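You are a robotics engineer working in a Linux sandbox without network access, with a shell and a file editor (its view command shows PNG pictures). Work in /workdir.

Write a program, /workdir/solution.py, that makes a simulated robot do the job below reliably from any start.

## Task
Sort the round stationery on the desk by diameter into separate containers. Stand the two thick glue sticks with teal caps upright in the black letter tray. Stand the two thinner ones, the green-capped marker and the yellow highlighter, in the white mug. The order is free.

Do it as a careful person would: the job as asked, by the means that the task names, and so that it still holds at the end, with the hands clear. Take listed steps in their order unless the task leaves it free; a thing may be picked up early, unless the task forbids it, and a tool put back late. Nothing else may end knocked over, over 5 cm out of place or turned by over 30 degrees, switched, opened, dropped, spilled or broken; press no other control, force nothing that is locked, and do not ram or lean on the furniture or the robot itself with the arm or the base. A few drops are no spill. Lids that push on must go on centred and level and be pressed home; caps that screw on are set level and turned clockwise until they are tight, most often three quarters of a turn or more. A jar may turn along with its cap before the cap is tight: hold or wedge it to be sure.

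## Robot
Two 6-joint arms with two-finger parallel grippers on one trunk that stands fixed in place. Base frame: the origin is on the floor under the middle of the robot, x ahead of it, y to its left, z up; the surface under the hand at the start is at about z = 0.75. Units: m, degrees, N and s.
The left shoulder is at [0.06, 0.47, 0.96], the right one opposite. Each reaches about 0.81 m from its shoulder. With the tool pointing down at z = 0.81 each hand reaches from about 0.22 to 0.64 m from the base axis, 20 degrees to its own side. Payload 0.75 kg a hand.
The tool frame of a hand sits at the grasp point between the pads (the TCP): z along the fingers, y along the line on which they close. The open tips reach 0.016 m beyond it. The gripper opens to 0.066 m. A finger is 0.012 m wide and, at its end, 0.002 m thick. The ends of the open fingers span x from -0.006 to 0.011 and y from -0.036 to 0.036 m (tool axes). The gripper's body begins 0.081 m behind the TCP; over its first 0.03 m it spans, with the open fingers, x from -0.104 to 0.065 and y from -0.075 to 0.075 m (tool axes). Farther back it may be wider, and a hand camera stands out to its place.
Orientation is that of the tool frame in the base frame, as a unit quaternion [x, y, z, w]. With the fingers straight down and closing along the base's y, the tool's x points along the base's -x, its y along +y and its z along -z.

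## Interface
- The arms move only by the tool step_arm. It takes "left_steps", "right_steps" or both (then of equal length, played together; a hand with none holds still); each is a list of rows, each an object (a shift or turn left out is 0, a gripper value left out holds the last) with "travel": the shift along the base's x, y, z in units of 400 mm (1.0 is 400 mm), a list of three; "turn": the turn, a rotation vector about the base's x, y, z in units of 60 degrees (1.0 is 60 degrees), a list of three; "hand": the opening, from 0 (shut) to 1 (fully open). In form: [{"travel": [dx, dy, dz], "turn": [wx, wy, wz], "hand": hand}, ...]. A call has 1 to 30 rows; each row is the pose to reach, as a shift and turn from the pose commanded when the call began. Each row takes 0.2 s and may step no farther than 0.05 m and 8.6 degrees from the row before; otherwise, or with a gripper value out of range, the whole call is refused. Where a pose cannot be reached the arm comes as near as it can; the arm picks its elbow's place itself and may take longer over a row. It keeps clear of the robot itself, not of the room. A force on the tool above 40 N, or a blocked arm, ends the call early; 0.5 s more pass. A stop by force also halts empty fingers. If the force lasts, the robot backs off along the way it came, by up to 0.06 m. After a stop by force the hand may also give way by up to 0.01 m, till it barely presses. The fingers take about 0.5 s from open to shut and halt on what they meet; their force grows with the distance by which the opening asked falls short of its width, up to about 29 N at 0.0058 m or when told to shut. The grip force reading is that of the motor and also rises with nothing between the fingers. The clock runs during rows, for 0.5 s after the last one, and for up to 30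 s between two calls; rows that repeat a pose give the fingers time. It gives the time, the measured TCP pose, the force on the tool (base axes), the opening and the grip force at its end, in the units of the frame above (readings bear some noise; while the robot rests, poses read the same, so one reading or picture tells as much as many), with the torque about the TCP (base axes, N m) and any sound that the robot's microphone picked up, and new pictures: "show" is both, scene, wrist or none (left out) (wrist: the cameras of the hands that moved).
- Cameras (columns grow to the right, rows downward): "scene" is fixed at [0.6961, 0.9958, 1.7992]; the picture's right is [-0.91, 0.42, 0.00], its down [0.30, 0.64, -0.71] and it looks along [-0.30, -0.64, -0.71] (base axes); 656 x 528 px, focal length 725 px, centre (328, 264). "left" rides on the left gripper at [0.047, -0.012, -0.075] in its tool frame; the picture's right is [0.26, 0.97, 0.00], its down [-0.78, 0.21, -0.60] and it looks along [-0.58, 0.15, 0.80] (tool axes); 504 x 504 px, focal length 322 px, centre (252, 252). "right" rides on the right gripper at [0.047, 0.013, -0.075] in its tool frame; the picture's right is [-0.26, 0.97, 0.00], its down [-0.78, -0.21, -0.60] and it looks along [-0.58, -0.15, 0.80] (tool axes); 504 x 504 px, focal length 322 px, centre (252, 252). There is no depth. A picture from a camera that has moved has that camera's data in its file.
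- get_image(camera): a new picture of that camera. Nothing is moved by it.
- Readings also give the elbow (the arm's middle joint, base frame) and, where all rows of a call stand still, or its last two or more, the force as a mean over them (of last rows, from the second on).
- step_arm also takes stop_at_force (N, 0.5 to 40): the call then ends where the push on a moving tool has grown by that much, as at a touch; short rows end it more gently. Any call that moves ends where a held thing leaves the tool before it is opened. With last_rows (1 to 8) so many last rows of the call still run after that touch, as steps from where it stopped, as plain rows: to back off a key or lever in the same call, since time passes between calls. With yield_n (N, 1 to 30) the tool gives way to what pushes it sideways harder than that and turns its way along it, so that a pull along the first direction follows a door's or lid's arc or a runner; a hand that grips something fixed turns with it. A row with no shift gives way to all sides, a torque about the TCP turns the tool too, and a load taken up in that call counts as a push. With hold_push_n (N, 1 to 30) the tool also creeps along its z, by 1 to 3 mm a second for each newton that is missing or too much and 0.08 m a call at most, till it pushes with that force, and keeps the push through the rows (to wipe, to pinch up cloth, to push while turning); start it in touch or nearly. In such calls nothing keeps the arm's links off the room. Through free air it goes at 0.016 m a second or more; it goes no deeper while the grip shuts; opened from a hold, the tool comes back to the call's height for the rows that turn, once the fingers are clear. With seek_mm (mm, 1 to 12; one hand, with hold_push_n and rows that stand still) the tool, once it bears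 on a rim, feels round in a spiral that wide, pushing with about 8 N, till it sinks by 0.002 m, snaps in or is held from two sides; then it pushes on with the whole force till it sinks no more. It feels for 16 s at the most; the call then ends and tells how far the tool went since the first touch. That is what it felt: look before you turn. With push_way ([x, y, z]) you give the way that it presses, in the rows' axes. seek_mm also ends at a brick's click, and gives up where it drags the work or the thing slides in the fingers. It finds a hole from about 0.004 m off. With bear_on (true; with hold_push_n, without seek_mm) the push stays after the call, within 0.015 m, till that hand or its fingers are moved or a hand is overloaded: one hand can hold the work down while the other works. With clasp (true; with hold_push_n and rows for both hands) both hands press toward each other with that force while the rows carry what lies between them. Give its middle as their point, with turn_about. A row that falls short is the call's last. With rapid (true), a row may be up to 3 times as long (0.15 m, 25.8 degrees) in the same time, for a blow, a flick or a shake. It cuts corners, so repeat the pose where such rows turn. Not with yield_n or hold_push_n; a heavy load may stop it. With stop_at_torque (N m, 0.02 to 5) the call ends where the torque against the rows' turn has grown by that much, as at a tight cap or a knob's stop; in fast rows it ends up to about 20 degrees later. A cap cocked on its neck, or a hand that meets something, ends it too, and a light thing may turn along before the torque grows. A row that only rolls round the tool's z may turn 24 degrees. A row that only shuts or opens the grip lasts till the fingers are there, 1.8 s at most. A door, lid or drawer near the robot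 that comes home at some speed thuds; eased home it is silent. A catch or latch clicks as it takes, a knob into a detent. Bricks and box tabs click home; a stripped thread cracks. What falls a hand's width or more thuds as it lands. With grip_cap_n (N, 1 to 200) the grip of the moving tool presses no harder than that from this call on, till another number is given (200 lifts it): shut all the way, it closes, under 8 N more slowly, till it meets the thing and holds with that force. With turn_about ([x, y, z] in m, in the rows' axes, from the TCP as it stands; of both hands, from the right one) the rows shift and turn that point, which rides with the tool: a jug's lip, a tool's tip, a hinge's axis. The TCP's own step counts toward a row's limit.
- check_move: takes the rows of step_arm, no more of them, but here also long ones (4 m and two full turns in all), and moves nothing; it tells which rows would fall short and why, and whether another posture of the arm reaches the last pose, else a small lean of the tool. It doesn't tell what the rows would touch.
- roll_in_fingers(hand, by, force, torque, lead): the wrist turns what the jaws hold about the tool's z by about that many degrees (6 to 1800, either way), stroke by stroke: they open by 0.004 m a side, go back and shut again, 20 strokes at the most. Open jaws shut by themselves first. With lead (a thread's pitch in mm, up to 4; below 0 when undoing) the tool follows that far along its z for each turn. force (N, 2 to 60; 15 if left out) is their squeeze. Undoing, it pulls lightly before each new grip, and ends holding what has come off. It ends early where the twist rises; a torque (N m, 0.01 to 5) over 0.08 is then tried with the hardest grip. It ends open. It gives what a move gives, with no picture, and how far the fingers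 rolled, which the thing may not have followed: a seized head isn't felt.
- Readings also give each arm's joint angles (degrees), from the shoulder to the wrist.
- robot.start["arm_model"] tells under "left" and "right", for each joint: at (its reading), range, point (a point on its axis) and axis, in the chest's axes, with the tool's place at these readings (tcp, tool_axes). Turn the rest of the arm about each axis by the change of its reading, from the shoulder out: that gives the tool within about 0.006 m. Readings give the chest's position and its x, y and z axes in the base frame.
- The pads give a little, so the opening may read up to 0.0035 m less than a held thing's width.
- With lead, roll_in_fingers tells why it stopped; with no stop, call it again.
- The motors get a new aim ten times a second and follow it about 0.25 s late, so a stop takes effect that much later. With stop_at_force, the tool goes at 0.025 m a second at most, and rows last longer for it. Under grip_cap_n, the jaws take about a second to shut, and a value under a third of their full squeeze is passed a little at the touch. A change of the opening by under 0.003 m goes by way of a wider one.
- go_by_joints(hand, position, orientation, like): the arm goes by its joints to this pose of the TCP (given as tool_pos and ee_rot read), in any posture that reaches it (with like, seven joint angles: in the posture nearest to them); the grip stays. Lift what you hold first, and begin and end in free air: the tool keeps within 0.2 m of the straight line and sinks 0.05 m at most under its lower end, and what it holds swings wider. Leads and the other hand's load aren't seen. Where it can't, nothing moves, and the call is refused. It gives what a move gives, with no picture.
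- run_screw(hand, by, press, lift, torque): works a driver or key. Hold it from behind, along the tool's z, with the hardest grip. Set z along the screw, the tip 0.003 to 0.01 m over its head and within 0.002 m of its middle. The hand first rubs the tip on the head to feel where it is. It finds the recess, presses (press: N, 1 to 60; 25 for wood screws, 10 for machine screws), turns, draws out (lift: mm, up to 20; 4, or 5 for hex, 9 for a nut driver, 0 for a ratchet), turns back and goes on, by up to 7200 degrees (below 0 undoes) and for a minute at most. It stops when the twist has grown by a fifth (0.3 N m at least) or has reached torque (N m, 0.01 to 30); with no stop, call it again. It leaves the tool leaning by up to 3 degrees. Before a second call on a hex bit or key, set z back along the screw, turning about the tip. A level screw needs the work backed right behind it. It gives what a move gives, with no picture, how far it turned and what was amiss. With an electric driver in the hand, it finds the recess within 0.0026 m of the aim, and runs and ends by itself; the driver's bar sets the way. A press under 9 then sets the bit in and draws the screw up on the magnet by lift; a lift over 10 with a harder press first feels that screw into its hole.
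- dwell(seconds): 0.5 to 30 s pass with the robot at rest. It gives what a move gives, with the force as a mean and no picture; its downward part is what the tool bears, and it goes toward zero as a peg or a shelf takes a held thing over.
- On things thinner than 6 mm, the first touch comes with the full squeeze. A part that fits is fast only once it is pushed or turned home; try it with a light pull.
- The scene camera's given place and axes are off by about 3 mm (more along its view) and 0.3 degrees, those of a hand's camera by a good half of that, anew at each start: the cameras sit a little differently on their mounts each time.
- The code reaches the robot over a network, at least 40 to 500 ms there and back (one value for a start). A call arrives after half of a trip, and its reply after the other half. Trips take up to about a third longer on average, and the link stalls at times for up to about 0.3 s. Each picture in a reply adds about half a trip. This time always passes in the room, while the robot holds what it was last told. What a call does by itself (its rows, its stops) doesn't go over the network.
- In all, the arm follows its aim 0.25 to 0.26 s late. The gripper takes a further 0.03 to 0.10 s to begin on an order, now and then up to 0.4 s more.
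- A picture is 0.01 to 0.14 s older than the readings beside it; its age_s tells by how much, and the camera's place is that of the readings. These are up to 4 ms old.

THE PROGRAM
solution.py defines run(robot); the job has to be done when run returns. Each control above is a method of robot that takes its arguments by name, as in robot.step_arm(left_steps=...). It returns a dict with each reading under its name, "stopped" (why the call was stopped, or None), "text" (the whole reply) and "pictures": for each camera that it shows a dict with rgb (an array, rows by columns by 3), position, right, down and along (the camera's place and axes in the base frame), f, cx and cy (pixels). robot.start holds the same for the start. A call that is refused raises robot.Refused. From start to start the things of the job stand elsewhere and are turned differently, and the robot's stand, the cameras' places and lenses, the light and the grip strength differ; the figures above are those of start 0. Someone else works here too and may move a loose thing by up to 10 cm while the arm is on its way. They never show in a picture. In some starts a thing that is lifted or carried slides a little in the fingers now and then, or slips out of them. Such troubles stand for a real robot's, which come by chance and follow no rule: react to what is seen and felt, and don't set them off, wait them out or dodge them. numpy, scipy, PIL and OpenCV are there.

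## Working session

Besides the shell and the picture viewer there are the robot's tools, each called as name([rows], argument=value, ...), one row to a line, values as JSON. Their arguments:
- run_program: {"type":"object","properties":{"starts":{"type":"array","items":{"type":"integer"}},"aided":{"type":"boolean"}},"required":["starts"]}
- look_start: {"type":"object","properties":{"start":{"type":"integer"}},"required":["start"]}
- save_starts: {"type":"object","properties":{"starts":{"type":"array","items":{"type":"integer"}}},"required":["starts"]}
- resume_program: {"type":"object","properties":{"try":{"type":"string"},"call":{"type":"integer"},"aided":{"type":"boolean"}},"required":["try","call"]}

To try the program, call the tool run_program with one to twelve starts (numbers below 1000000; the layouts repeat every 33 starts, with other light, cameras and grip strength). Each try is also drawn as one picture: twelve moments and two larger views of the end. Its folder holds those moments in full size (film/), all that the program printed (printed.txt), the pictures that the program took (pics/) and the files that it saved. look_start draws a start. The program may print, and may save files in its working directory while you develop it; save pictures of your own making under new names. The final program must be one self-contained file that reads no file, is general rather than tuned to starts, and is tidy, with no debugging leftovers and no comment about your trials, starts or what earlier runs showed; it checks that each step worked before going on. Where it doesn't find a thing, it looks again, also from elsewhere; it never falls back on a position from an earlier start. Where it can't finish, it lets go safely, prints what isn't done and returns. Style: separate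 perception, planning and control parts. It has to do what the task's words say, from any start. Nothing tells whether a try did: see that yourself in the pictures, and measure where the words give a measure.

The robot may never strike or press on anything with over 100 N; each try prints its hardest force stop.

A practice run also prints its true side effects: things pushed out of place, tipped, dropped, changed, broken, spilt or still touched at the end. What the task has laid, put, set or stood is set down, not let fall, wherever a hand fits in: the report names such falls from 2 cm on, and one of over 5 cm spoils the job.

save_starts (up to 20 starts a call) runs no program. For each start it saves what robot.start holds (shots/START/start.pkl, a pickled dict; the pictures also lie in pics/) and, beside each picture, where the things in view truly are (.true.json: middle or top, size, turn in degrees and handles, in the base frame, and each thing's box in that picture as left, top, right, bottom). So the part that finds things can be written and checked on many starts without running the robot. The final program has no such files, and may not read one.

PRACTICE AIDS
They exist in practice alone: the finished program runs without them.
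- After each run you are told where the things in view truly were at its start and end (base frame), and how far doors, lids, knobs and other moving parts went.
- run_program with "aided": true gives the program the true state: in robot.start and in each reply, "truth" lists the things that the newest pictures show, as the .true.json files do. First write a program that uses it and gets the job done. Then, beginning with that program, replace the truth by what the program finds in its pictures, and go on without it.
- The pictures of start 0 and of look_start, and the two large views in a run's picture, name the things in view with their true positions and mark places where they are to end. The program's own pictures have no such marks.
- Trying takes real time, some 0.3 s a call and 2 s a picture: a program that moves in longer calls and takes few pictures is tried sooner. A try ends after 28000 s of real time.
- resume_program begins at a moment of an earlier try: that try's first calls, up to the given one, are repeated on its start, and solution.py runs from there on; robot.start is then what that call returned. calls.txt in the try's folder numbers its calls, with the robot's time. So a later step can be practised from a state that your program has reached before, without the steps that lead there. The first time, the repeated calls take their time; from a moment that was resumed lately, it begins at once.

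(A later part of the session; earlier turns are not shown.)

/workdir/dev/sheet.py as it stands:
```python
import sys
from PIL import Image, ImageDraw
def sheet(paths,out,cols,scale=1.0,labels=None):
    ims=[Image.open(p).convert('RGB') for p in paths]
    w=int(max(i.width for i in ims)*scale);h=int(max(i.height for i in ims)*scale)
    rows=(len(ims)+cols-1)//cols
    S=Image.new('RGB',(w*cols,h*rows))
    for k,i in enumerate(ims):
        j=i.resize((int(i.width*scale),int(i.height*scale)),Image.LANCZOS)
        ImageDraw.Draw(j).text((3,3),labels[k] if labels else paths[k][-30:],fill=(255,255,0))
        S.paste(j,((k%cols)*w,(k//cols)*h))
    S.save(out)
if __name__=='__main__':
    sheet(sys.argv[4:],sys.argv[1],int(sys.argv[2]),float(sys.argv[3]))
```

```bash
cd /workdir; R=runs/003_start0/pics; python3 dev/sheet.py dev/a.png 4 0.9 $R/003_left.png $R/007_left.png $R/014_left.png $R/016_left.png $R/009_right.png $R/010_right.png $R/011_right.png $R/012_right.png
```

```text
(no output)
```

View /workdir/dev/a.png

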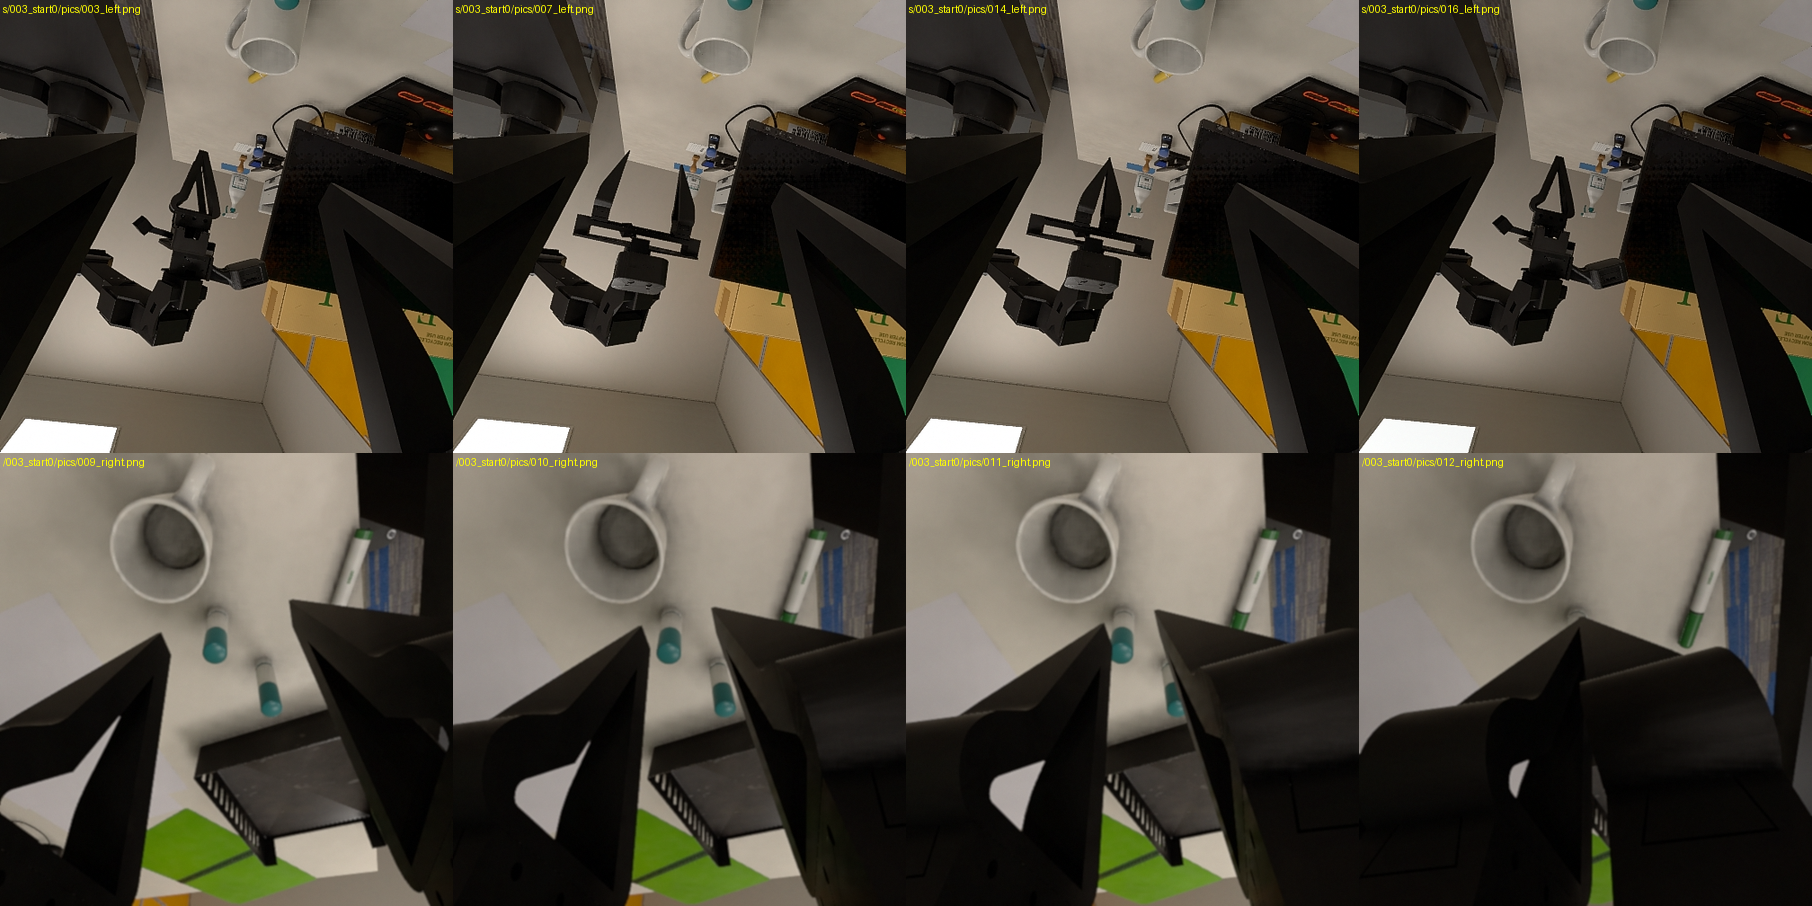

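```bash
cd /workdir; cat > dev/grip.py <<'E'
import pickle,numpy as np,cv2
from scipy.spatial.transform import Rotation as Ro
L=pickle.load(open('runs/003_start0/log.pkl','rb'))
last=None;outs=[]
for i,(t,r) in enumerate(L):
    if t!='pic': last=r;continue
    if 'left' in r['pictures'] and i in(2,6):
        p=r['pictures']['left'];R=Ro.from_quat(last['right_ee_rot']).as_matrix();P=np.array(last['right_tool_pos'])
        a=np.arange(-.13,.13,.0003);b=np.arange(-.26,.04,.0003);A,B=np.meshgrid(a,b)
        loc=np.stack([A,0*A,B],-1) if i==2 else np.stack([0*A,A,B],-1)
        q=(loc@R.T+P-p['position'])@np.array([p['right'],p['down'],p['along']]).T
        uv=(q[...,:2]/q[...,2:]*p['f']+251.5).astype('f4')
        im=cv2.remap(p['rgb'],uv[...,0],uv[...,1],cv2.INTER_CUBIC)
        im=(255*(im/255.)**.5).astype('u1')
        for x in np.arange(-.12,.13,.02):
            c=int((x+.13)/.0003);cv2.line(im,(c,0),(c,2000),(0,255,255) if abs(x)>1e-6 else (255,0,0),1);cv2.putText(im,'%d'%round(x*1000),(c,12),0,.4,(255,255,0))
        for z in np.arange(-.24,.04,.02):
            c=int((z+.26)/.0003);cv2.line(im,(0,c),(2000,c),(0,255,255) if abs(z)>1e-6 else (255,0,0),1);cv2.putText(im,'%d'%round(z*1000),(0,c),0,.4,(255,255,0))
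        outs.append(im)
cv2.imwrite('dev/a.png',np.hstack(outs)[...,::-1])
E
python3 dev/grip.py
```

```text
(no output)
```

View /workdir/dev/a.png

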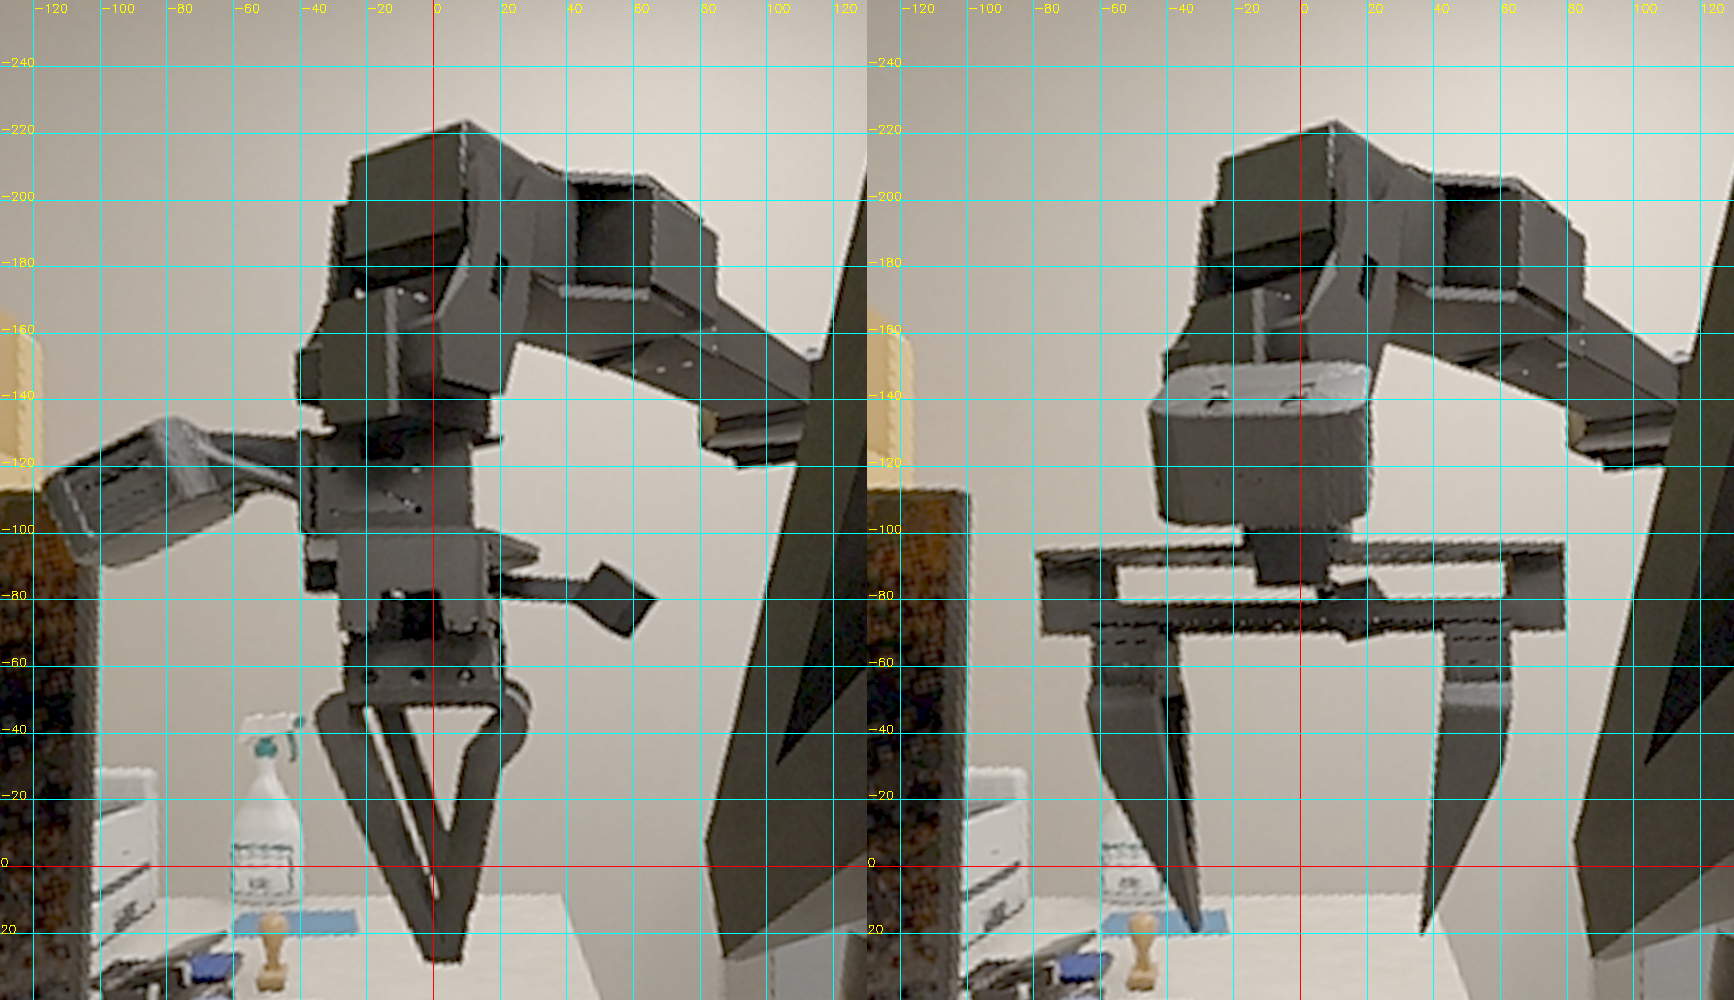

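```bash
cd /workdir; cat > dev/util.py <<'E'
import json,pickle,numpy as np,cv2
def load(s): return pickle.load(open(f'/workdir/shots/{s}/start.pkl','rb'))
def truth(s):
    T={}
    for c in ['scene','left','right']:
        for t in json.load(open(f'/workdir/shots/{s}/pics/000_{c}.true.json'))['things']:
            T[(t['name'],tuple(t.get('centre',t.get('top'))))]=t
    return list(T.values())
KEY={0:(.549,-.217),23:(.599,-.217),24:(.649,-.217),26:(.599,-.217),28:(.599,-.267)}
def key(s):
    for k in (s,s%33,s%33+33):
        try:
            for t in truth(k):
                if 'power key' in t['name']: return t['centre'][:2]
        except Exception: pass
    return KEY[s%33]
def proj(p,X):
    q=(np.asarray(X,float)-p['position'])@np.array([p['right'],p['down'],p['along']]).T
    return q[...,:2]/q[...,2:]*p['f']+[p['cx']-.5,p['cy']-.5]
def back(p,u,v,z):
    d=p['along']+p['right']*(u+.5-p['cx'])/p['f']+p['down']*(v+.5-p['cy'])/p['f']
    return p['position']+d*(z-p['position'][2])/d[2]
def drawbox(im,p,c,yaw,lo,hi,col,k=1):
    C=np.array([[x,y,z] for x in(lo[0],hi[0]) for y in(lo[1],hi[1]) for z in(lo[2],hi[2])]);a=np.radians(yaw)
    C=C@np.array([[np.cos(a),np.sin(a),0],[-np.sin(a),np.cos(a),0],[0,0,1]])+c
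    for i in range(8):
        for j in range(i):
            if bin(i^j).count('1')==1:
                X=np.linspace(C[i],C[j],40);X=X[(X-p['position'])@p['along']>.05]
                if len(X)>1: cv2.polylines(im,[np.round(((proj(p,X)+.5)*k-.5)*16).astype('i4')],False,col,1,cv2.LINE_AA,4)
def tile(ims,cols,out):
    h=max(i.shape[0] for i in ims);w=max(i.shape[1] for i in ims);rows=(len(ims)+cols-1)//cols
    S=np.zeros((rows*h,cols*w,3),'u1')
    for k,i in enumerate(ims): S[k//cols*h:k//cols*h+i.shape[0],k%cols*w:k%cols*w+i.shape[1]]=i
    cv2.imwrite(out,S[...,::-1])
E
cat > dev/env.py <<'E'
from util import *
ims=[]
for s in (26,24,7,5,28,20):
    p=load(s)['pictures']['scene'];im=(255*(p['rgb']/255.)**.6).astype('u1');k=key(s)
    drawbox(im,p,[k[0],k[1],0],-3.4,[-.043,-.025,.86],[.49,0,1.17],(255,0,0))
    drawbox(im,p,[k[0],k[1],0],-3.4,[.11,-.12,.75],[.35,.09,.765],(255,255,0))
    drawbox(im,p,[k[0],k[1],0],0,[.10,-.36,.75],[.6,-.13,1.1],(0,255,255))
    drawbox(im,p,[0,0,0],0,[-.2,-.6,.78],[.17,.6,.833],(0,255,0))
    cv2.line(im,*[tuple(np.round(proj(p,[k[0]-.335,y,.75])).astype(int)) for y in(-.6,.6)],(255,0,255))
    ims.append(im)
tile(ims,3,'/workdir/dev/a.png')
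E
cd dev; python3 env.py
```

```text
(no output)
```

View /workdir/dev/a.png

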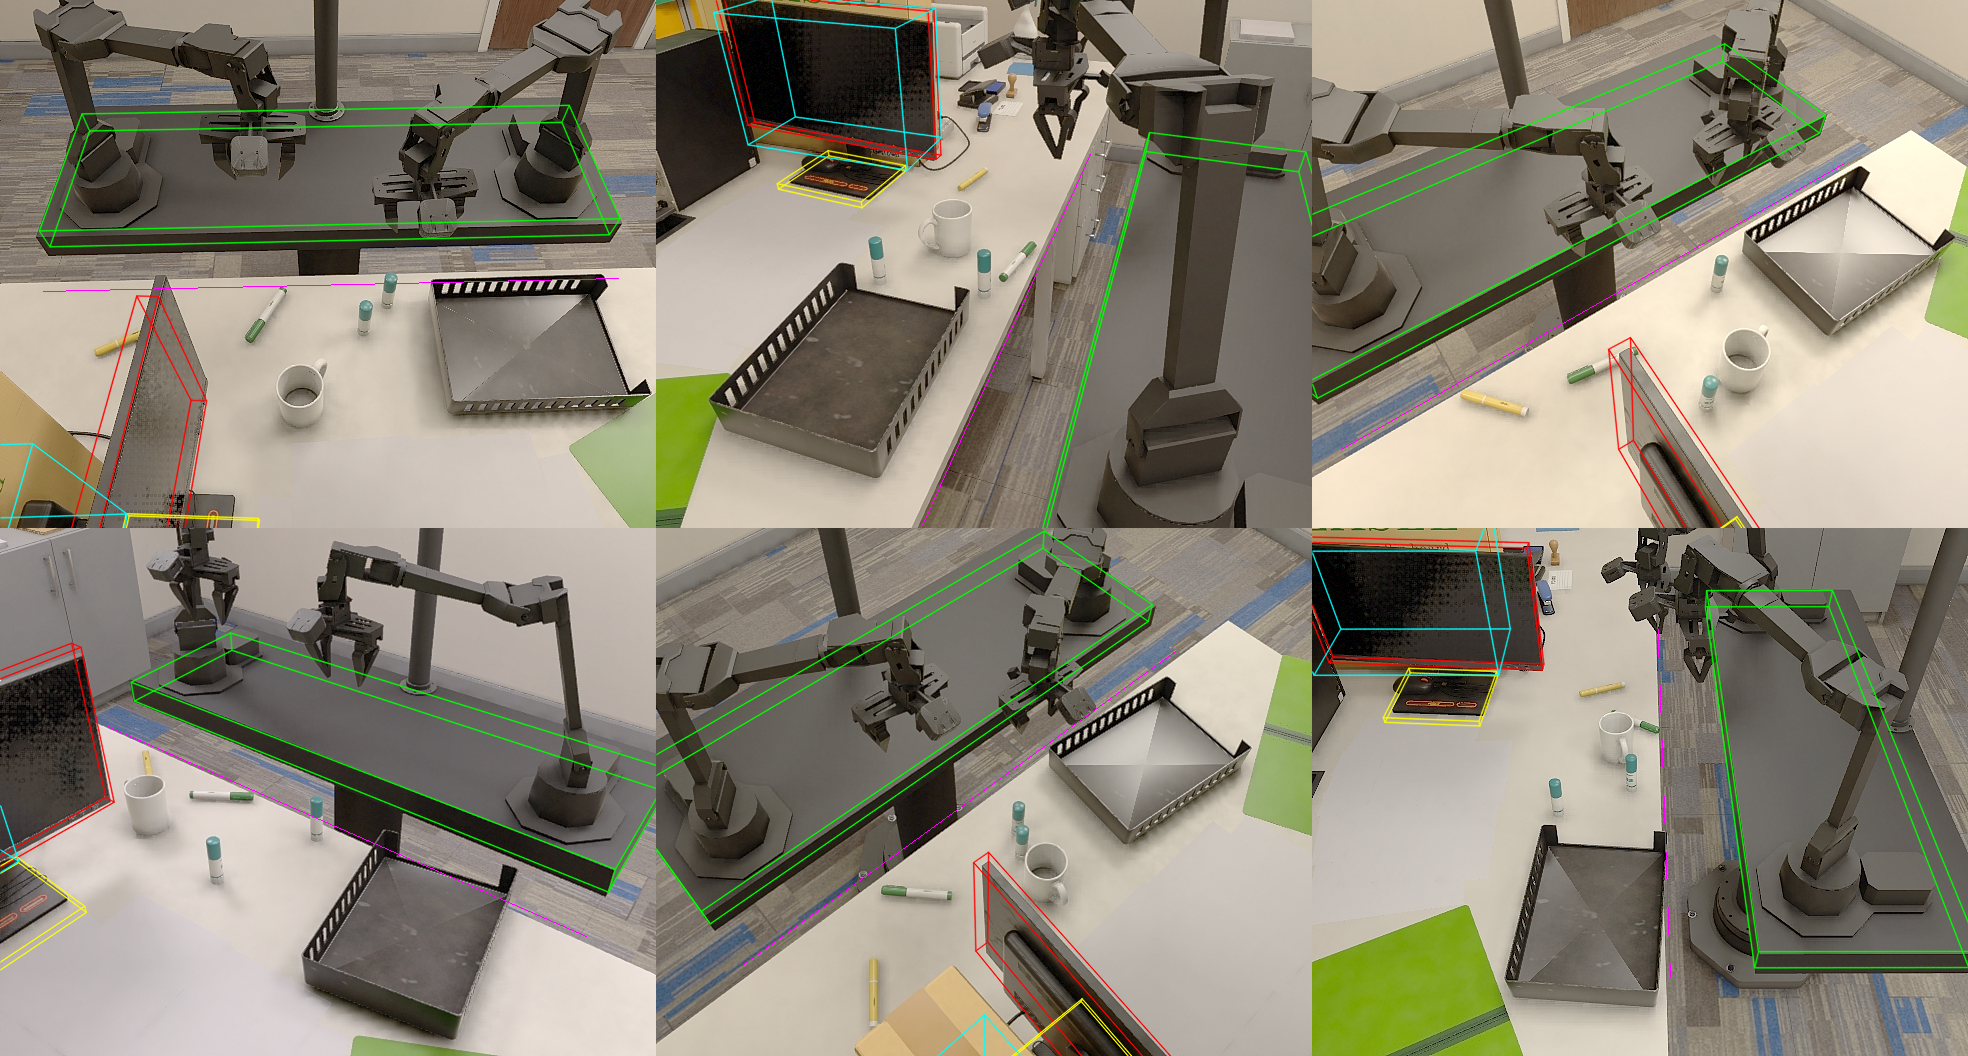

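```bash
mkdir -p /workdir/src; cd /workdir; cat > dev/geo0.py <<'E'
import numpy as np
from scipy.spatial.transform import Rotation
DESK=.75
def rot(axis,a):
    a=np.asarray(a,float);c,s=np.cos(a),np.sin(a);i,j=[(1,2),(2,0),(0,1)][axis]
    R=np.zeros(a.shape+(3,3));R[...,axis,axis]=1;R[...,i,i]=c;R[...,j,j]=c;R[...,i,j]=-s;R[...,j,i]=s
    return R
def pose(R=np.eye(3),p=(0,0,0)):
    R=np.asarray(R,float);p=np.asarray(p,float)
    T=np.zeros(np.broadcast_shapes(R.shape[:-2],p.shape[:-1])+(4,4));T[...,:3,:3]=R;T[...,:3,3]=p;T[...,3,3]=1
    return T
def carry(T,X): return X@np.swapaxes(T[...,:3,:3],-1,-2)+T[...,None,:3,3]
LIM=np.radians([[-175,175],[-104,70],[2,178],[-175,175],[-105,126],[-175,175]])
class Chain:
    def __init__(s,side):
        s.side=side;s.sign=1 if side=='right' else -1;s.sh=np.array([.06,-s.sign*.47,.96])
    def fk(s,q):
        q=np.asarray(q,float);R=rot(2,s.sign*q[...,0])@rot(1,q[...,1]);el=s.sh+R@[.05955,0,.3]
        R=R@rot(1,q[...,2]);wr=el+.3*R[...,2]
        R=R@rot(2,s.sign*q[...,3])@rot(1,q[...,4])@rot(2,s.sign*q[...,5])
        return pose(R,wr+.2*R[...,2]),el,wr
    def ik(s,T):
        R=T[...,:3,:3];w=T[...,:3,3]-.2*R[...,2]-s.sh
        a=np.arctan2(w[...,1],w[...,0]);r=np.hypot(w[...,0],w[...,1]);L1=np.hypot(.3,.05955);off=np.arctan2(.05955,.3)
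        c=(r*r+w[...,2]**2-L1*L1-.09)/(2*L1*.3);b=np.arccos(np.clip(c,-1,1))
        u=np.arctan2(r,w[...,2])-np.arctan2(.3*np.sin(b),L1+.3*np.cos(b))
        M=np.swapaxes(rot(2,a)@rot(1,u+b),-1,-2)@R
        q=np.stack([np.stack([s.sign*a,u-off,b+off,s.sign*np.arctan2(f*M[...,1,2],f*M[...,0,2]),f*np.arccos(np.clip(M[...,2,2],-1,1)),s.sign*np.arctan2(f*M[...,2,1],-f*M[...,2,0])],-1) for f in(1,-1)],-2)
        ok=(abs(c)<.97)[...,None]&np.all((q>LIM[:,0]+.08)&(q<LIM[:,1]-.08),-1)
        return q,ok
    def balls(s,q,w=.066):
        T,el,wr=s.fk(q);h=w*500
        B=[(x,k*(h+y),z,r) for k in(1,-1) for xs,y,z,r in[((0,5),1.5,13.5,2.5),((-4,6),5,0,5.5),((-9,8),9,-15,8),((-13,10),13,-32,11),((-19,0,19),15,-52,12),((-9,9),15,-68,13)] for x in xs]
        B+=[(0,y,-90,24) for y in range(-57,58,19)]+[(-5,0,-118,38),(-80,11,-112,28),(-80,-11,-112,28),(-52,0,-122,18),(53,-13*-s.sign,-81,16),(32,10*s.sign,-86,12),(0,0,-160,36),(0,0,-200,40)]
        B=np.array(B)/1000;f=np.linspace(0,1,7)[1:,None]
        X=np.concatenate([carry(T,B[:,:3]),wr[...,None,:]+f*(el-wr)[...,None,:]],-2)
        return X,np.r_[B[:,3],np.full(6,.038)]
def boxd(X,T,lo,hi):
    L=(X-T[:3,3])@T[:3,:3];d=np.maximum(np.array(lo)-L,L-np.array(hi))
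    return np.linalg.norm(np.maximum(d,0),axis=-1)+np.minimum(d.max(-1),0)
E
cat > dev/exp2.py <<'E'
import sys,pickle
sys.path.insert(0,'/workdir/dev')
from geo0 import *
def run(robot):
    LOG=[('start',None,None,robot.start)];rng=np.random.default_rng(int(robot.start['left_tool_pos'][0]*1e4))
    th=robot.start['truth'];key=[t for t in th if 'power key' in t['name']][0]['centre']
    M=pose(rot(2,np.radians(-3.4)),[key[0],key[1],0]);I=np.eye(4)
    obs=[(M,[-.045,-.035,.85],[.5,.005,1.18]),(M,[.06,-.45,.7],[.7,-.02,1.4]),(I,[-.3,-.7,0],[.18,.7,.835]),(I,[-1,-2,0],[2,2,.75])]
    tg=[]
    for t in th:
        if t['name']=='tray': obs.append((pose(rot(2,np.radians(t['yaw'])),t['top']),[-.13,-.175,0],[.13,.175,.065]));tg.append(t['top'])
        if t['name'] in('glue stick','mug','marker pen','highlighter'):
            h=np.array(t['size'])/2;obs.append((pose(rot(2,np.radians(t['yaw'])),t['centre']),-h,h));tg.append(t['centre'])
    def clear(c,q):
        X,r=c.balls(q);return np.min([(boxd(X,*o)-r).min(-1) for o in obs],0)
    def go(c,q,tag):
        T=c.fk(q)[0];d=np.degrees(q)
        r=robot.go_by_joints(hand=c.side,position=T[:3,3].tolist(),orientation=Rotation.from_matrix(T[:3,:3]).as_quat().tolist(),like=np.insert(d,2,0).tolist())
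        LOG.append((tag,c.side,q,r));return r
    C={s:Chain(s) for s in('left','right')};park=np.radians([-10,-15,95,0,95,0])
    for s in C: go(C[s],park,'go')
    LOG.append(('pic',None,None,robot.get_image(camera='scene')))
    for s,c in C.items():
        q=park;n=0
        while n<24:
            t=np.array(tg[rng.integers(len(tg))]);d=rng.uniform(.03,.28)
            az=np.arctan2(t[1]-c.sh[1],t[0]-c.sh[0])+rng.uniform(-1.6,1.6)
            R=rot(2,az)@rot(1,np.pi-rng.uniform(0,.9))@rot(2,np.pi*(rng.random()<.3))
            T=pose(R,t-R@[-.25*d,0,d]+rng.normal(0,.015,3))
            Q,ok=c.ik(T)
            if not ok[0]: continue
            P=np.linspace(q,Q[0],30);X=c.fk(P)[0][:,:3,3]
            if clear(c,P).min()<.035 or abs(Q[0]-q).max()>2.2 or X[:,2].min()<min(X[0,2],X[-1,2])-.03 or (X[:,1]*c.sign).max()>.22+.4*(c.sign>0)*0+1 or (X[:,1]*c.sign).max()>.25: continue
            try: r=go(c,Q[0],'go')
            except robot.Refused as e: print('refused',e,np.degrees(q).round(),np.degrees(Q[0]).round());continue
            if r['stopped']: print(r['stopped'])
            q=Q[0];n+=1
            r=robot.step_arm(**{s+'_steps':[{}]},show='wrist');LOG.append(('look',s,q,r))
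        up=q.copy();up[1]-=.35;up[2]-=.1
        go(c,up,'go');go(c,park,'go')
    pickle.dump(LOG,open('log.pkl','wb'))
E
cp dev/exp2.py solution.py
```

```text
(no output)
```

run_program(starts=[1,4,9], aided=true)

```text
start 1: the program ran to its end; ended at 157 s after 103 calls; force stops 0; side effects: none; picture: runs/004_start1/film.png
truly, at the start (base frame, m): glue stick middle [0.44, -0.004, 0.798], turned 168.0 degrees; tray top [0.417, 0.328, 0.754], turned -90.0 degrees; glue stick middle [0.42, 0.078, 0.798], turned -20.0 degrees; marker pen middle [0.325, -0.175, 0.759], turned 83.0 degrees; mug middle [0.493, -0.11, 0.797], turned 132.0 degrees; highlighter middle [0.508, -0.303, 0.758], turned 84.0 degrees; right monitor power key middle [0.599, -0.217, 0.866], slid to -0.0 (shut 0.0, open 0.002); right monitor brighter key middle [0.625, -0.218, 0.867], slid to -0.0 (shut 0.0, open 0.002); right monitor dimmer key middle [0.647, -0.219, 0.868], slid to -0.0 (shut 0.0, open 0.002); letter tray middle [0.417, 0.328, 0.782], turned -90.0 degrees; right monitor cord middle [0.647, -0.44, 0.796]
truly, at the end (base frame, m): glue stick middle [0.44, -0.004, 0.798], turned 168.0 degrees; tray top [0.417, 0.328, 0.754], turned -90.0 degrees; glue stick middle [0.42, 0.078, 0.798], turned -20.0 degrees; marker pen middle [0.325, -0.175, 0.759], turned 83.0 degrees; mug middle [0.493, -0.11, 0.797], turned 132.0 degrees; highlighter middle [0.508, -0.303, 0.758], turned 84.0 degrees; letter tray middle [0.417, 0.328, 0.782], turned -90.0 degrees; right monitor cord middle [0.647, -0.44, 0.796]
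truly, parts that move: right monitor power key slides from 0 (shut) to 2 (open) mm: -0 at the start, -0 to -0 on the way, -0 at the end; right monitor brighter key slides from 0 (shut) to 2 (open) mm: -0 at the start, -0 to -0 on the way, -0 at the end; right monitor dimmer key slides from 0 (shut) to 2 (open) mm: -0 at the start, -0 to -0 on the way, -0 at the end; right monitor screen turns from 0 (shut) to 12 (open) degrees: 1.6 at the start, 1.6 to 1.6 on the way, 1.6 at the end; right monitor tilt joint turns from -5 (shut) to 22 (open) degrees: 0 at the start, 0 to 0 on the way, 0 at the end; right monitor height slide slides from 0 (shut) to 100 (open) mm: 46.7 at the start, 46.7 to 46.7 on the way, 46.7 at the end

start 4: the program ran to its end; ended at 144 s after 103 calls; force stops 0; side effects: none; picture: runs/004_start4/film.png
truly, at the start (base frame, m): glue stick middle [0.489, 0.028, 0.798], turned 100.0 degrees; tray top [0.478, 0.289, 0.754], turned 11.0 degrees; glue stick middle [0.534, 0.017, 0.798], turned 127.0 degrees; marker pen middle [0.378, -0.018, 0.759], turned -37.0 degrees; mug middle [0.561, -0.238, 0.797], turned -51.0 degrees; highlighter middle [0.431, -0.292, 0.758], turned -87.0 degrees; letter tray middle [0.478, 0.289, 0.782], turned 11.0 degrees; right monitor power key middle [0.649, -0.217, 0.866], slid to -0.0 (shut 0.0, open 0.002); right monitor brighter key middle [0.675, -0.218, 0.867], slid to -0.0 (shut 0.0, open 0.002); right monitor dimmer key middle [0.697, -0.219, 0.868], slid to -0.0 (shut 0.0, open 0.002)
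truly, at the end (base frame, m): glue stick middle [0.489, 0.028, 0.798], turned 100.0 degrees; tray top [0.478, 0.289, 0.754], turned 11.0 degrees; glue stick middle [0.534, 0.017, 0.798], turned 127.0 degrees; marker pen middle [0.378, -0.018, 0.759], turned -37.0 degrees; mug middle [0.561, -0.238, 0.797], turned -51.0 degrees; highlighter middle [0.431, -0.292, 0.758], turned -87.0 degrees; letter tray middle [0.478, 0.289, 0.782], turned 11.0 degrees
truly, parts that move: right monitor power key slides from 0 (shut) to 2 (open) mm: -0 at the start, -0 to -0 on the way, -0 at the end; right monitor brighter key slides from 0 (shut) to 2 (open) mm: -0 at the start, -0 to -0 on the way, -0 at the end; right monitor dimmer key slides from 0 (shut) to 2 (open) mm: -0 at the start, -0 to -0 on the way, -0 at the end; right monitor screen turns from 0 (shut) to 12 (open) degrees: 1.6 at the start, 1.6 to 1.6 on the way, 1.6 at the end

start 9: the program ran to its end; ended at 177 s after 103 calls; force stops 0; side effects: none; picture: runs/004_start9/film.png
truly, at the start (base frame, m): glue stick middle [0.412, -0.06, 0.798], turned 82.0 degrees; tray top [0.44, 0.186, 0.754], turned -94.0 degrees; glue stick middle [0.474, -0.071, 0.798], turned -98.0 degrees; marker pen middle [0.328, -0.079, 0.759], turned 134.0 degrees; mug middle [0.466, -0.221, 0.797], turned 163.0 degrees; highlighter middle [0.429, -0.455, 0.758], turned 10.0 degrees; letter tray middle [0.44, 0.186, 0.782], turned -94.0 degrees; right monitor power key middle [0.599, -0.267, 0.866], slid to -0.0 (shut 0.0, open 0.002)
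truly, at the end (base frame, m): glue stick middle [0.412, -0.06, 0.798], turned 82.0 degrees; tray top [0.44, 0.186, 0.754], turned -94.0 degrees; glue stick middle [0.474, -0.071, 0.798], turned -98.0 degrees; marker pen middle [0.328, -0.079, 0.759], turned 134.0 degrees; mug middle [0.466, -0.221, 0.797], turned 163.0 degrees; highlighter middle [0.429, -0.455, 0.758], turned 10.0 degrees; right monitor power key middle [0.599, -0.267, 0.866], slid to -0.0 (shut 0.0, open 0.002); right monitor cord middle [0.647, -0.49, 0.796]
truly, parts that move: right monitor power key slides from 0 (shut) to 2 (open) mm: -0 at the start, -0 to -0 on the way, -0 at the end; right monitor brighter key slides from 0 (shut) to 2 (open) mm: -0 at the start, -0 to -0 on the way, -0 at the end; right monitor dimmer key slides from 0 (shut) to 2 (open) mm: -0 at the start, -0 to -0 on the way, -0 at the end; right monitor screen turns from 0 (shut) to 12 (open) degrees: 1.6 at the start, 1.6 to 1.6 on the way, 1.6 at the end; stapler arm turns from 0 (shut) to 9 (open) degrees: -0 at the start, -0 to -0 on the way, -0 at the end
```

```bash
cd /workdir; cat runs/004_start*/printed.txt | head; ls runs/004_start1/pics/*.png | wc -l; python3 dev/sheet.py dev/a.png 5 0.78 $(ls runs/004_start4/pics/*left.png | sed -n 2,11p) $(ls runs/004_start4/pics/*right.png | sed -n 2,11p)
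```

```text
52
```

View /workdir/dev/a.png

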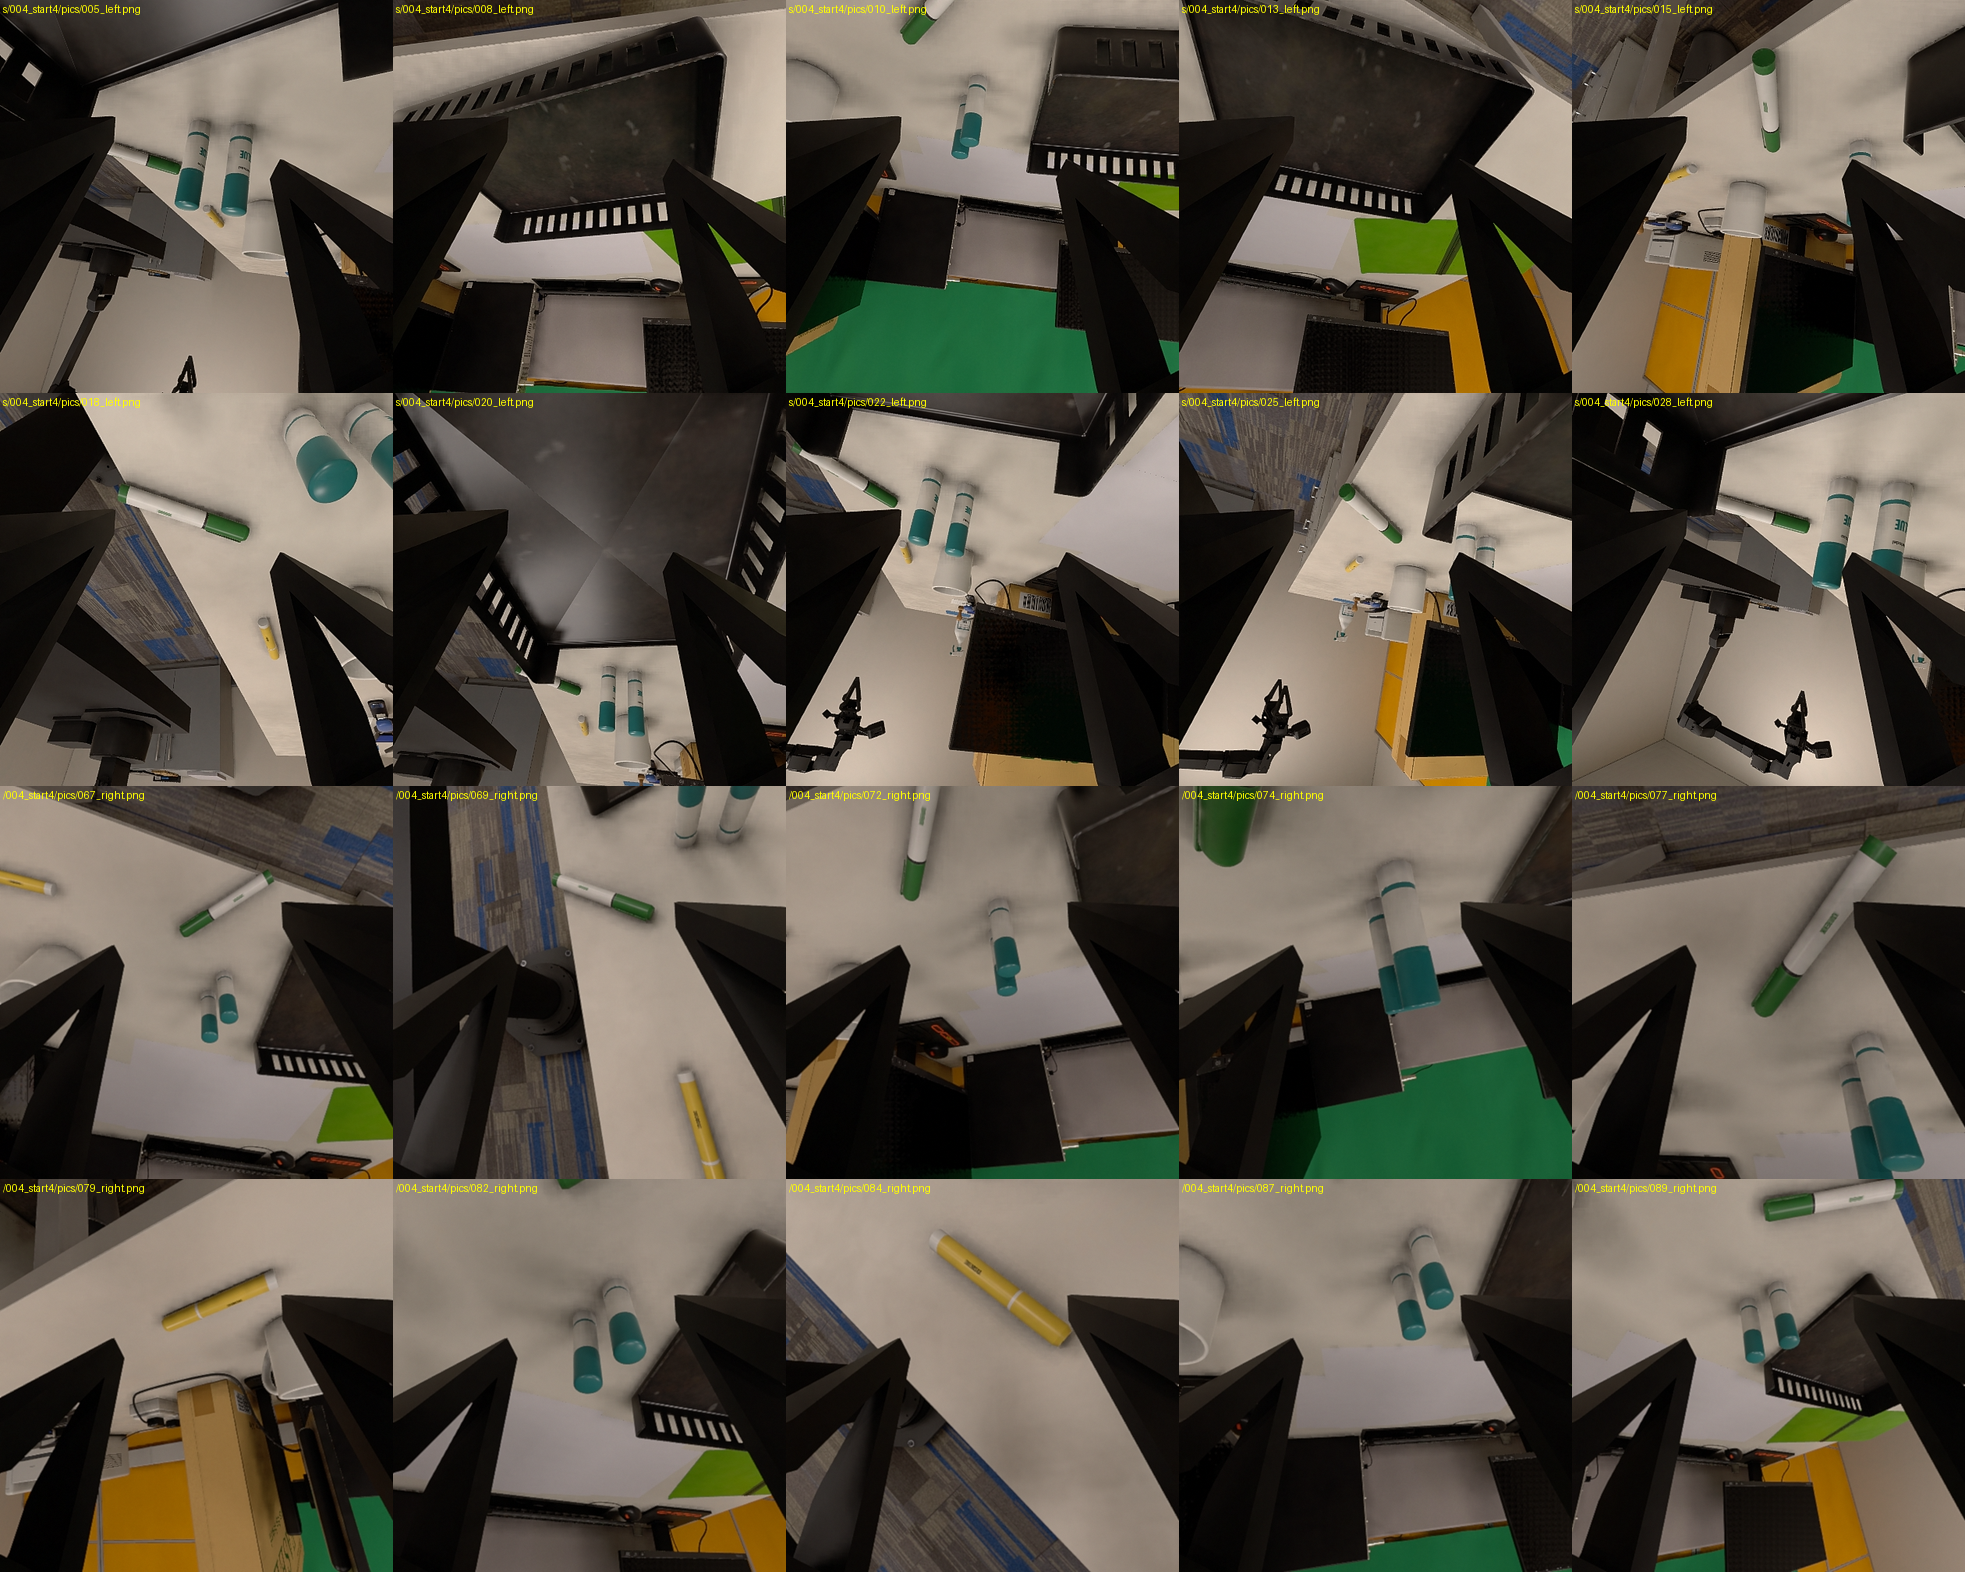

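```bash
cd /workdir/dev; cat > zoom.py <<'E'
from util import *
import glob
ims=[]
for name,n in(('glue stick',3),('marker pen',3),('highlighter',3),('mug',3)):
    c=[]
    for s in(1,4,9):
        for tag,side,q,r in pickle.load(open(f'../runs/004_start{s}/log.pkl','rb')):
            if tag!='look': continue
            for t in r['truth']:
                if t['name']==name and 'box' in t:
                    b=t['box']
                    if min(b)>3 and max(b)<500: c.append((np.hypot(b[2]-b[0],b[3]-b[1])*(1.3 if side=='left' else 1),b,r['pictures'][side]['rgb']))
    c.sort(key=lambda x:-x[0])
    for _,b,im in c[:n+1]:
        cx,cy=(b[0]+b[2])/2,(b[1]+b[3])/2;h=max(b[2]-b[0],b[3]-b[1])*.58;k=240/h
        ims.append(cv2.warpAffine(im,np.array([[k,0,240-k*cx],[0,k,240-k*cy]]),(480,480),flags=cv2.INTER_CUBIC))
tile(ims,4,'a.png')
print([ (t['name'],t.get('box')) for t in r['truth']], r['pictures'][side].keys())
E
python3 zoom.py
cat > fric.py <<'E'
from geo0 import *
import pickle
np.set_printoptions(precision=2,suppress=True,linewidth=150)
for s in(1,4,9):
  L=pickle.load(open(f'../runs/004_start{s}/log.pkl','rb'))
  for side in('left','right'):
    c=Chain(side);prev=np.radians(np.delete(L[0][3][side+'_joint angles'],2));rows=[];t0=0
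    for i,(tag,sd,q,r) in enumerate(L):
        if tag=='go' and sd==side:
            m=np.radians(np.delete(r[side+'_joint angles'],2));m2=m
            if L[min(i+1,len(L)-1)][0]=='look': m2=np.radians(np.delete(L[i+1][3][side+'_joint angles'],2))
            # gravity torque shape
            def U(q):
                T,el,wr=c.fk(q);return .79*(el[2]+c.sh[2])/2+.32*(el[2]*.5+wr[2]*.5)+.41*(el[2]*.15+wr[2]*.85)+.12*(wr[2]+.045*T[2,2])+.6*(wr[2]+.11*T[2,2]-.015*T[2,0])
            g=np.array([(U(q+1e-4*np.eye(6)[j])-U(q))/1e-4*9.81 for j in range(6)])
            rows.append((np.degrees(q-m),np.degrees(q-prev),g,np.degrees(m2-m),r['time']-L[i-1][3].get('time',np.nan)));prev=m2
    e,d,g,cr=[np.array([x[k] for x in rows]) for k in range(4)]
    print(s,side)
    for j in range(6):
        k=abs(d[:,j])>3;A=np.c_[np.sign(d[k,j]),g[k,j],np.ones(k.sum())];x=np.linalg.lstsq(A,e[k,j],rcond=None)[0]
        print('  j',j,'w,g,c',x,'res %.2f'%np.std(A@x-e[k,j]),'g range',g[:,j].min().round(1),g[:,j].max().round(1),'creep %.2f'%np.mean(cr[k,j]*np.sign(d[k,j])))
print(np.c_[abs(d).max(1),[x[4] for x in rows]].T)
E
python3 fric.py
```

```text
1 left
  j 0 w,g,c [ 0.21  0.   -0.01] res 0.12 g range 0.0 0.0 creep 0.06
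  j 1 w,g,c [1.31 0.24 0.37] res 0.20 g range -8.6 -1.0 creep 0.05
  j 2 w,g,c [ 0.65  0.07 -0.14] res 0.30 g range -4.2 -2.7 creep 0.11
  j 3 w,g,c [ 0.11  1.03 -0.06] res 0.54 g range -0.5 0.4 creep 0.07
  j 4 w,g,c [0.33 0.56 0.07] res 0.22 g range -0.5 0.3 creep 0.10
  j 5 w,g,c [    0.17 -6880.11     0.18] res 0.58 g range -0.0 0.0 creep 0.04
1 right
  j 0 w,g,c [ 0.23  0.   -0.02] res 0.09 g range 0.0 0.0 creep 0.05
  j 1 w,g,c [ 1.09  0.2  -0.01] res 0.15 g range -8.0 -2.0 creep 0.05
  j 2 w,g,c [ 0.47  0.04 -0.16] res 0.15 g range -3.9 -2.4 creep 0.08
  j 3 w,g,c [0.25 0.75 0.07] res 0.48 g range -0.5 0.4 creep 0.11
  j 4 w,g,c [0.37 0.44 0.  ] res 0.18 g range -0.5 0.3 creep 0.08
  j 5 w,g,c [     0.17 -11701.22     -0.05] res 0.46 g range -0.0 0.0 creep 0.04
4 left
  j 0 w,g,c [ 0.17  0.   -0.04] res 0.09 g range 0.0 0.0 creep 0.04
  j 1 w,g,c [1.1  0.2  0.03] res 0.15 g range -8.6 -2.2 creep 0.07
  j 2 w,g,c [ 0.49  0.03 -0.22] res 0.12 g range -4.2 -2.7 creep 0.11
  j 3 w,g,c [0.21 0.65 0.12] res 0.20 g range -0.5 0.5 creep 0.11
  j 4 w,g,c [0.25 0.45 0.03] res 0.17 g range -0.7 0.3 creep 0.06
  j 5 w,g,c [     0.25 -13316.35     -0.06] res 0.31 g range -0.0 0.0 creep 0.10
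4 right
  j 0 w,g,c [0.19 0.   0.  ] res 0.08 g range 0.0 0.0 creep 0.04
  j 1 w,g,c [1.08 0.2  0.13] res 0.13 g range -8.4 -3.3 creep 0.05
  j 2 w,g,c [ 0.56  0.08 -0.08] res 0.12 g range -3.9 -2.4 creep 0.09
  j 3 w,g,c [0.21 0.71 0.02] res 0.18 g range -0.4 0.4 creep 0.08
  j 4 w,g,c [0.22 0.41 0.05] res 0.18 g range -0.4 0.2 creep 0.05
  j 5 w,g,c [    0.26 -7094.11     0.01] res 0.19 g range -0.0 0.0 creep 0.07
9 left
  j 0 w,g,c [0.18 0.   0.02] res 0.06 g range 0.0 0.0 creep 0.02
  j 1 w,g,c [1.3  0.26 0.43] res 0.16 g range -9.1 -3.3 creep 0.07
  j 2 w,g,c [ 0.46  0.01 -0.26] res 0.21 g range -4.0 -3.1 creep 0.14
  j 3 w,g,c [ 0.27  0.65 -0.02] res 0.18 g range -0.5 0.4 creep 0.12
  j 4 w,g,c [ 0.33  0.51 -0.01] res 0.20 g range -0.4 0.2 creep 0.07
  j 5 w,g,c [     0.29 -14975.79      0.1 ] res 0.19 g range -0.0 0.0 creep 0.08
9 right
  j 0 w,g,c [0.2  0.   0.01] res 0.13 g range 0.0 0.0 creep 0.06
  j 1 w,g,c [0.99 0.22 0.12] res 0.21 g range -8.0 -0.1 creep 0.07
  j 2 w,g,c [0.48 0.13 0.06] res 0.15 g range -4.1 -1.4 creep 0.10
  j 3 w,g,c [0.28 0.64 0.01] res 0.24 g range -0.4 0.4 creep 0.13
  j 4 w,g,c [0.28 0.47 0.06] res 0.17 g range -0.5 0.4 creep 0.09
  j 5 w,g,c [     0.26 -57868.02      0.06] res 0.28 g range -0.0 0.0 creep 0.11
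[[ 58.8  101.12  69.72  48.38  51.67  47.37  49.32  91.31  95.34  63.42 124.    90.18  94.32  97.69  22.12  84.1  100.99  65.15  88.94  41.66  89.72
  119.84  46.09  35.39  60.99  20.58 131.3 ]
 [  2.2    2.5    2.4    2.1    2.2    2.1    1.9    2.3    2.4    2.     2.9    2.9    2.5    3.1    1.6    2.9    2.9    2.1    2.9    1.7    2.4
    2.8    2.1    1.9    2.2    1.6    2.7 ]]Traceback (most recent call last):
  File "/workdir/dev/zoom.py", line 17, in <module>
    tile(ims,4,'a.png')
    ~~~~^^^^^^^^^^^^^^^
  File "/workdir/dev/util.py", line 32, in tile
    h=max(i.shape[0] for i in ims);w=max(i.shape[1] for i in ims);rows=(len(ims)+cols-1)//cols
ValueError: max() iterable argument is empty
```

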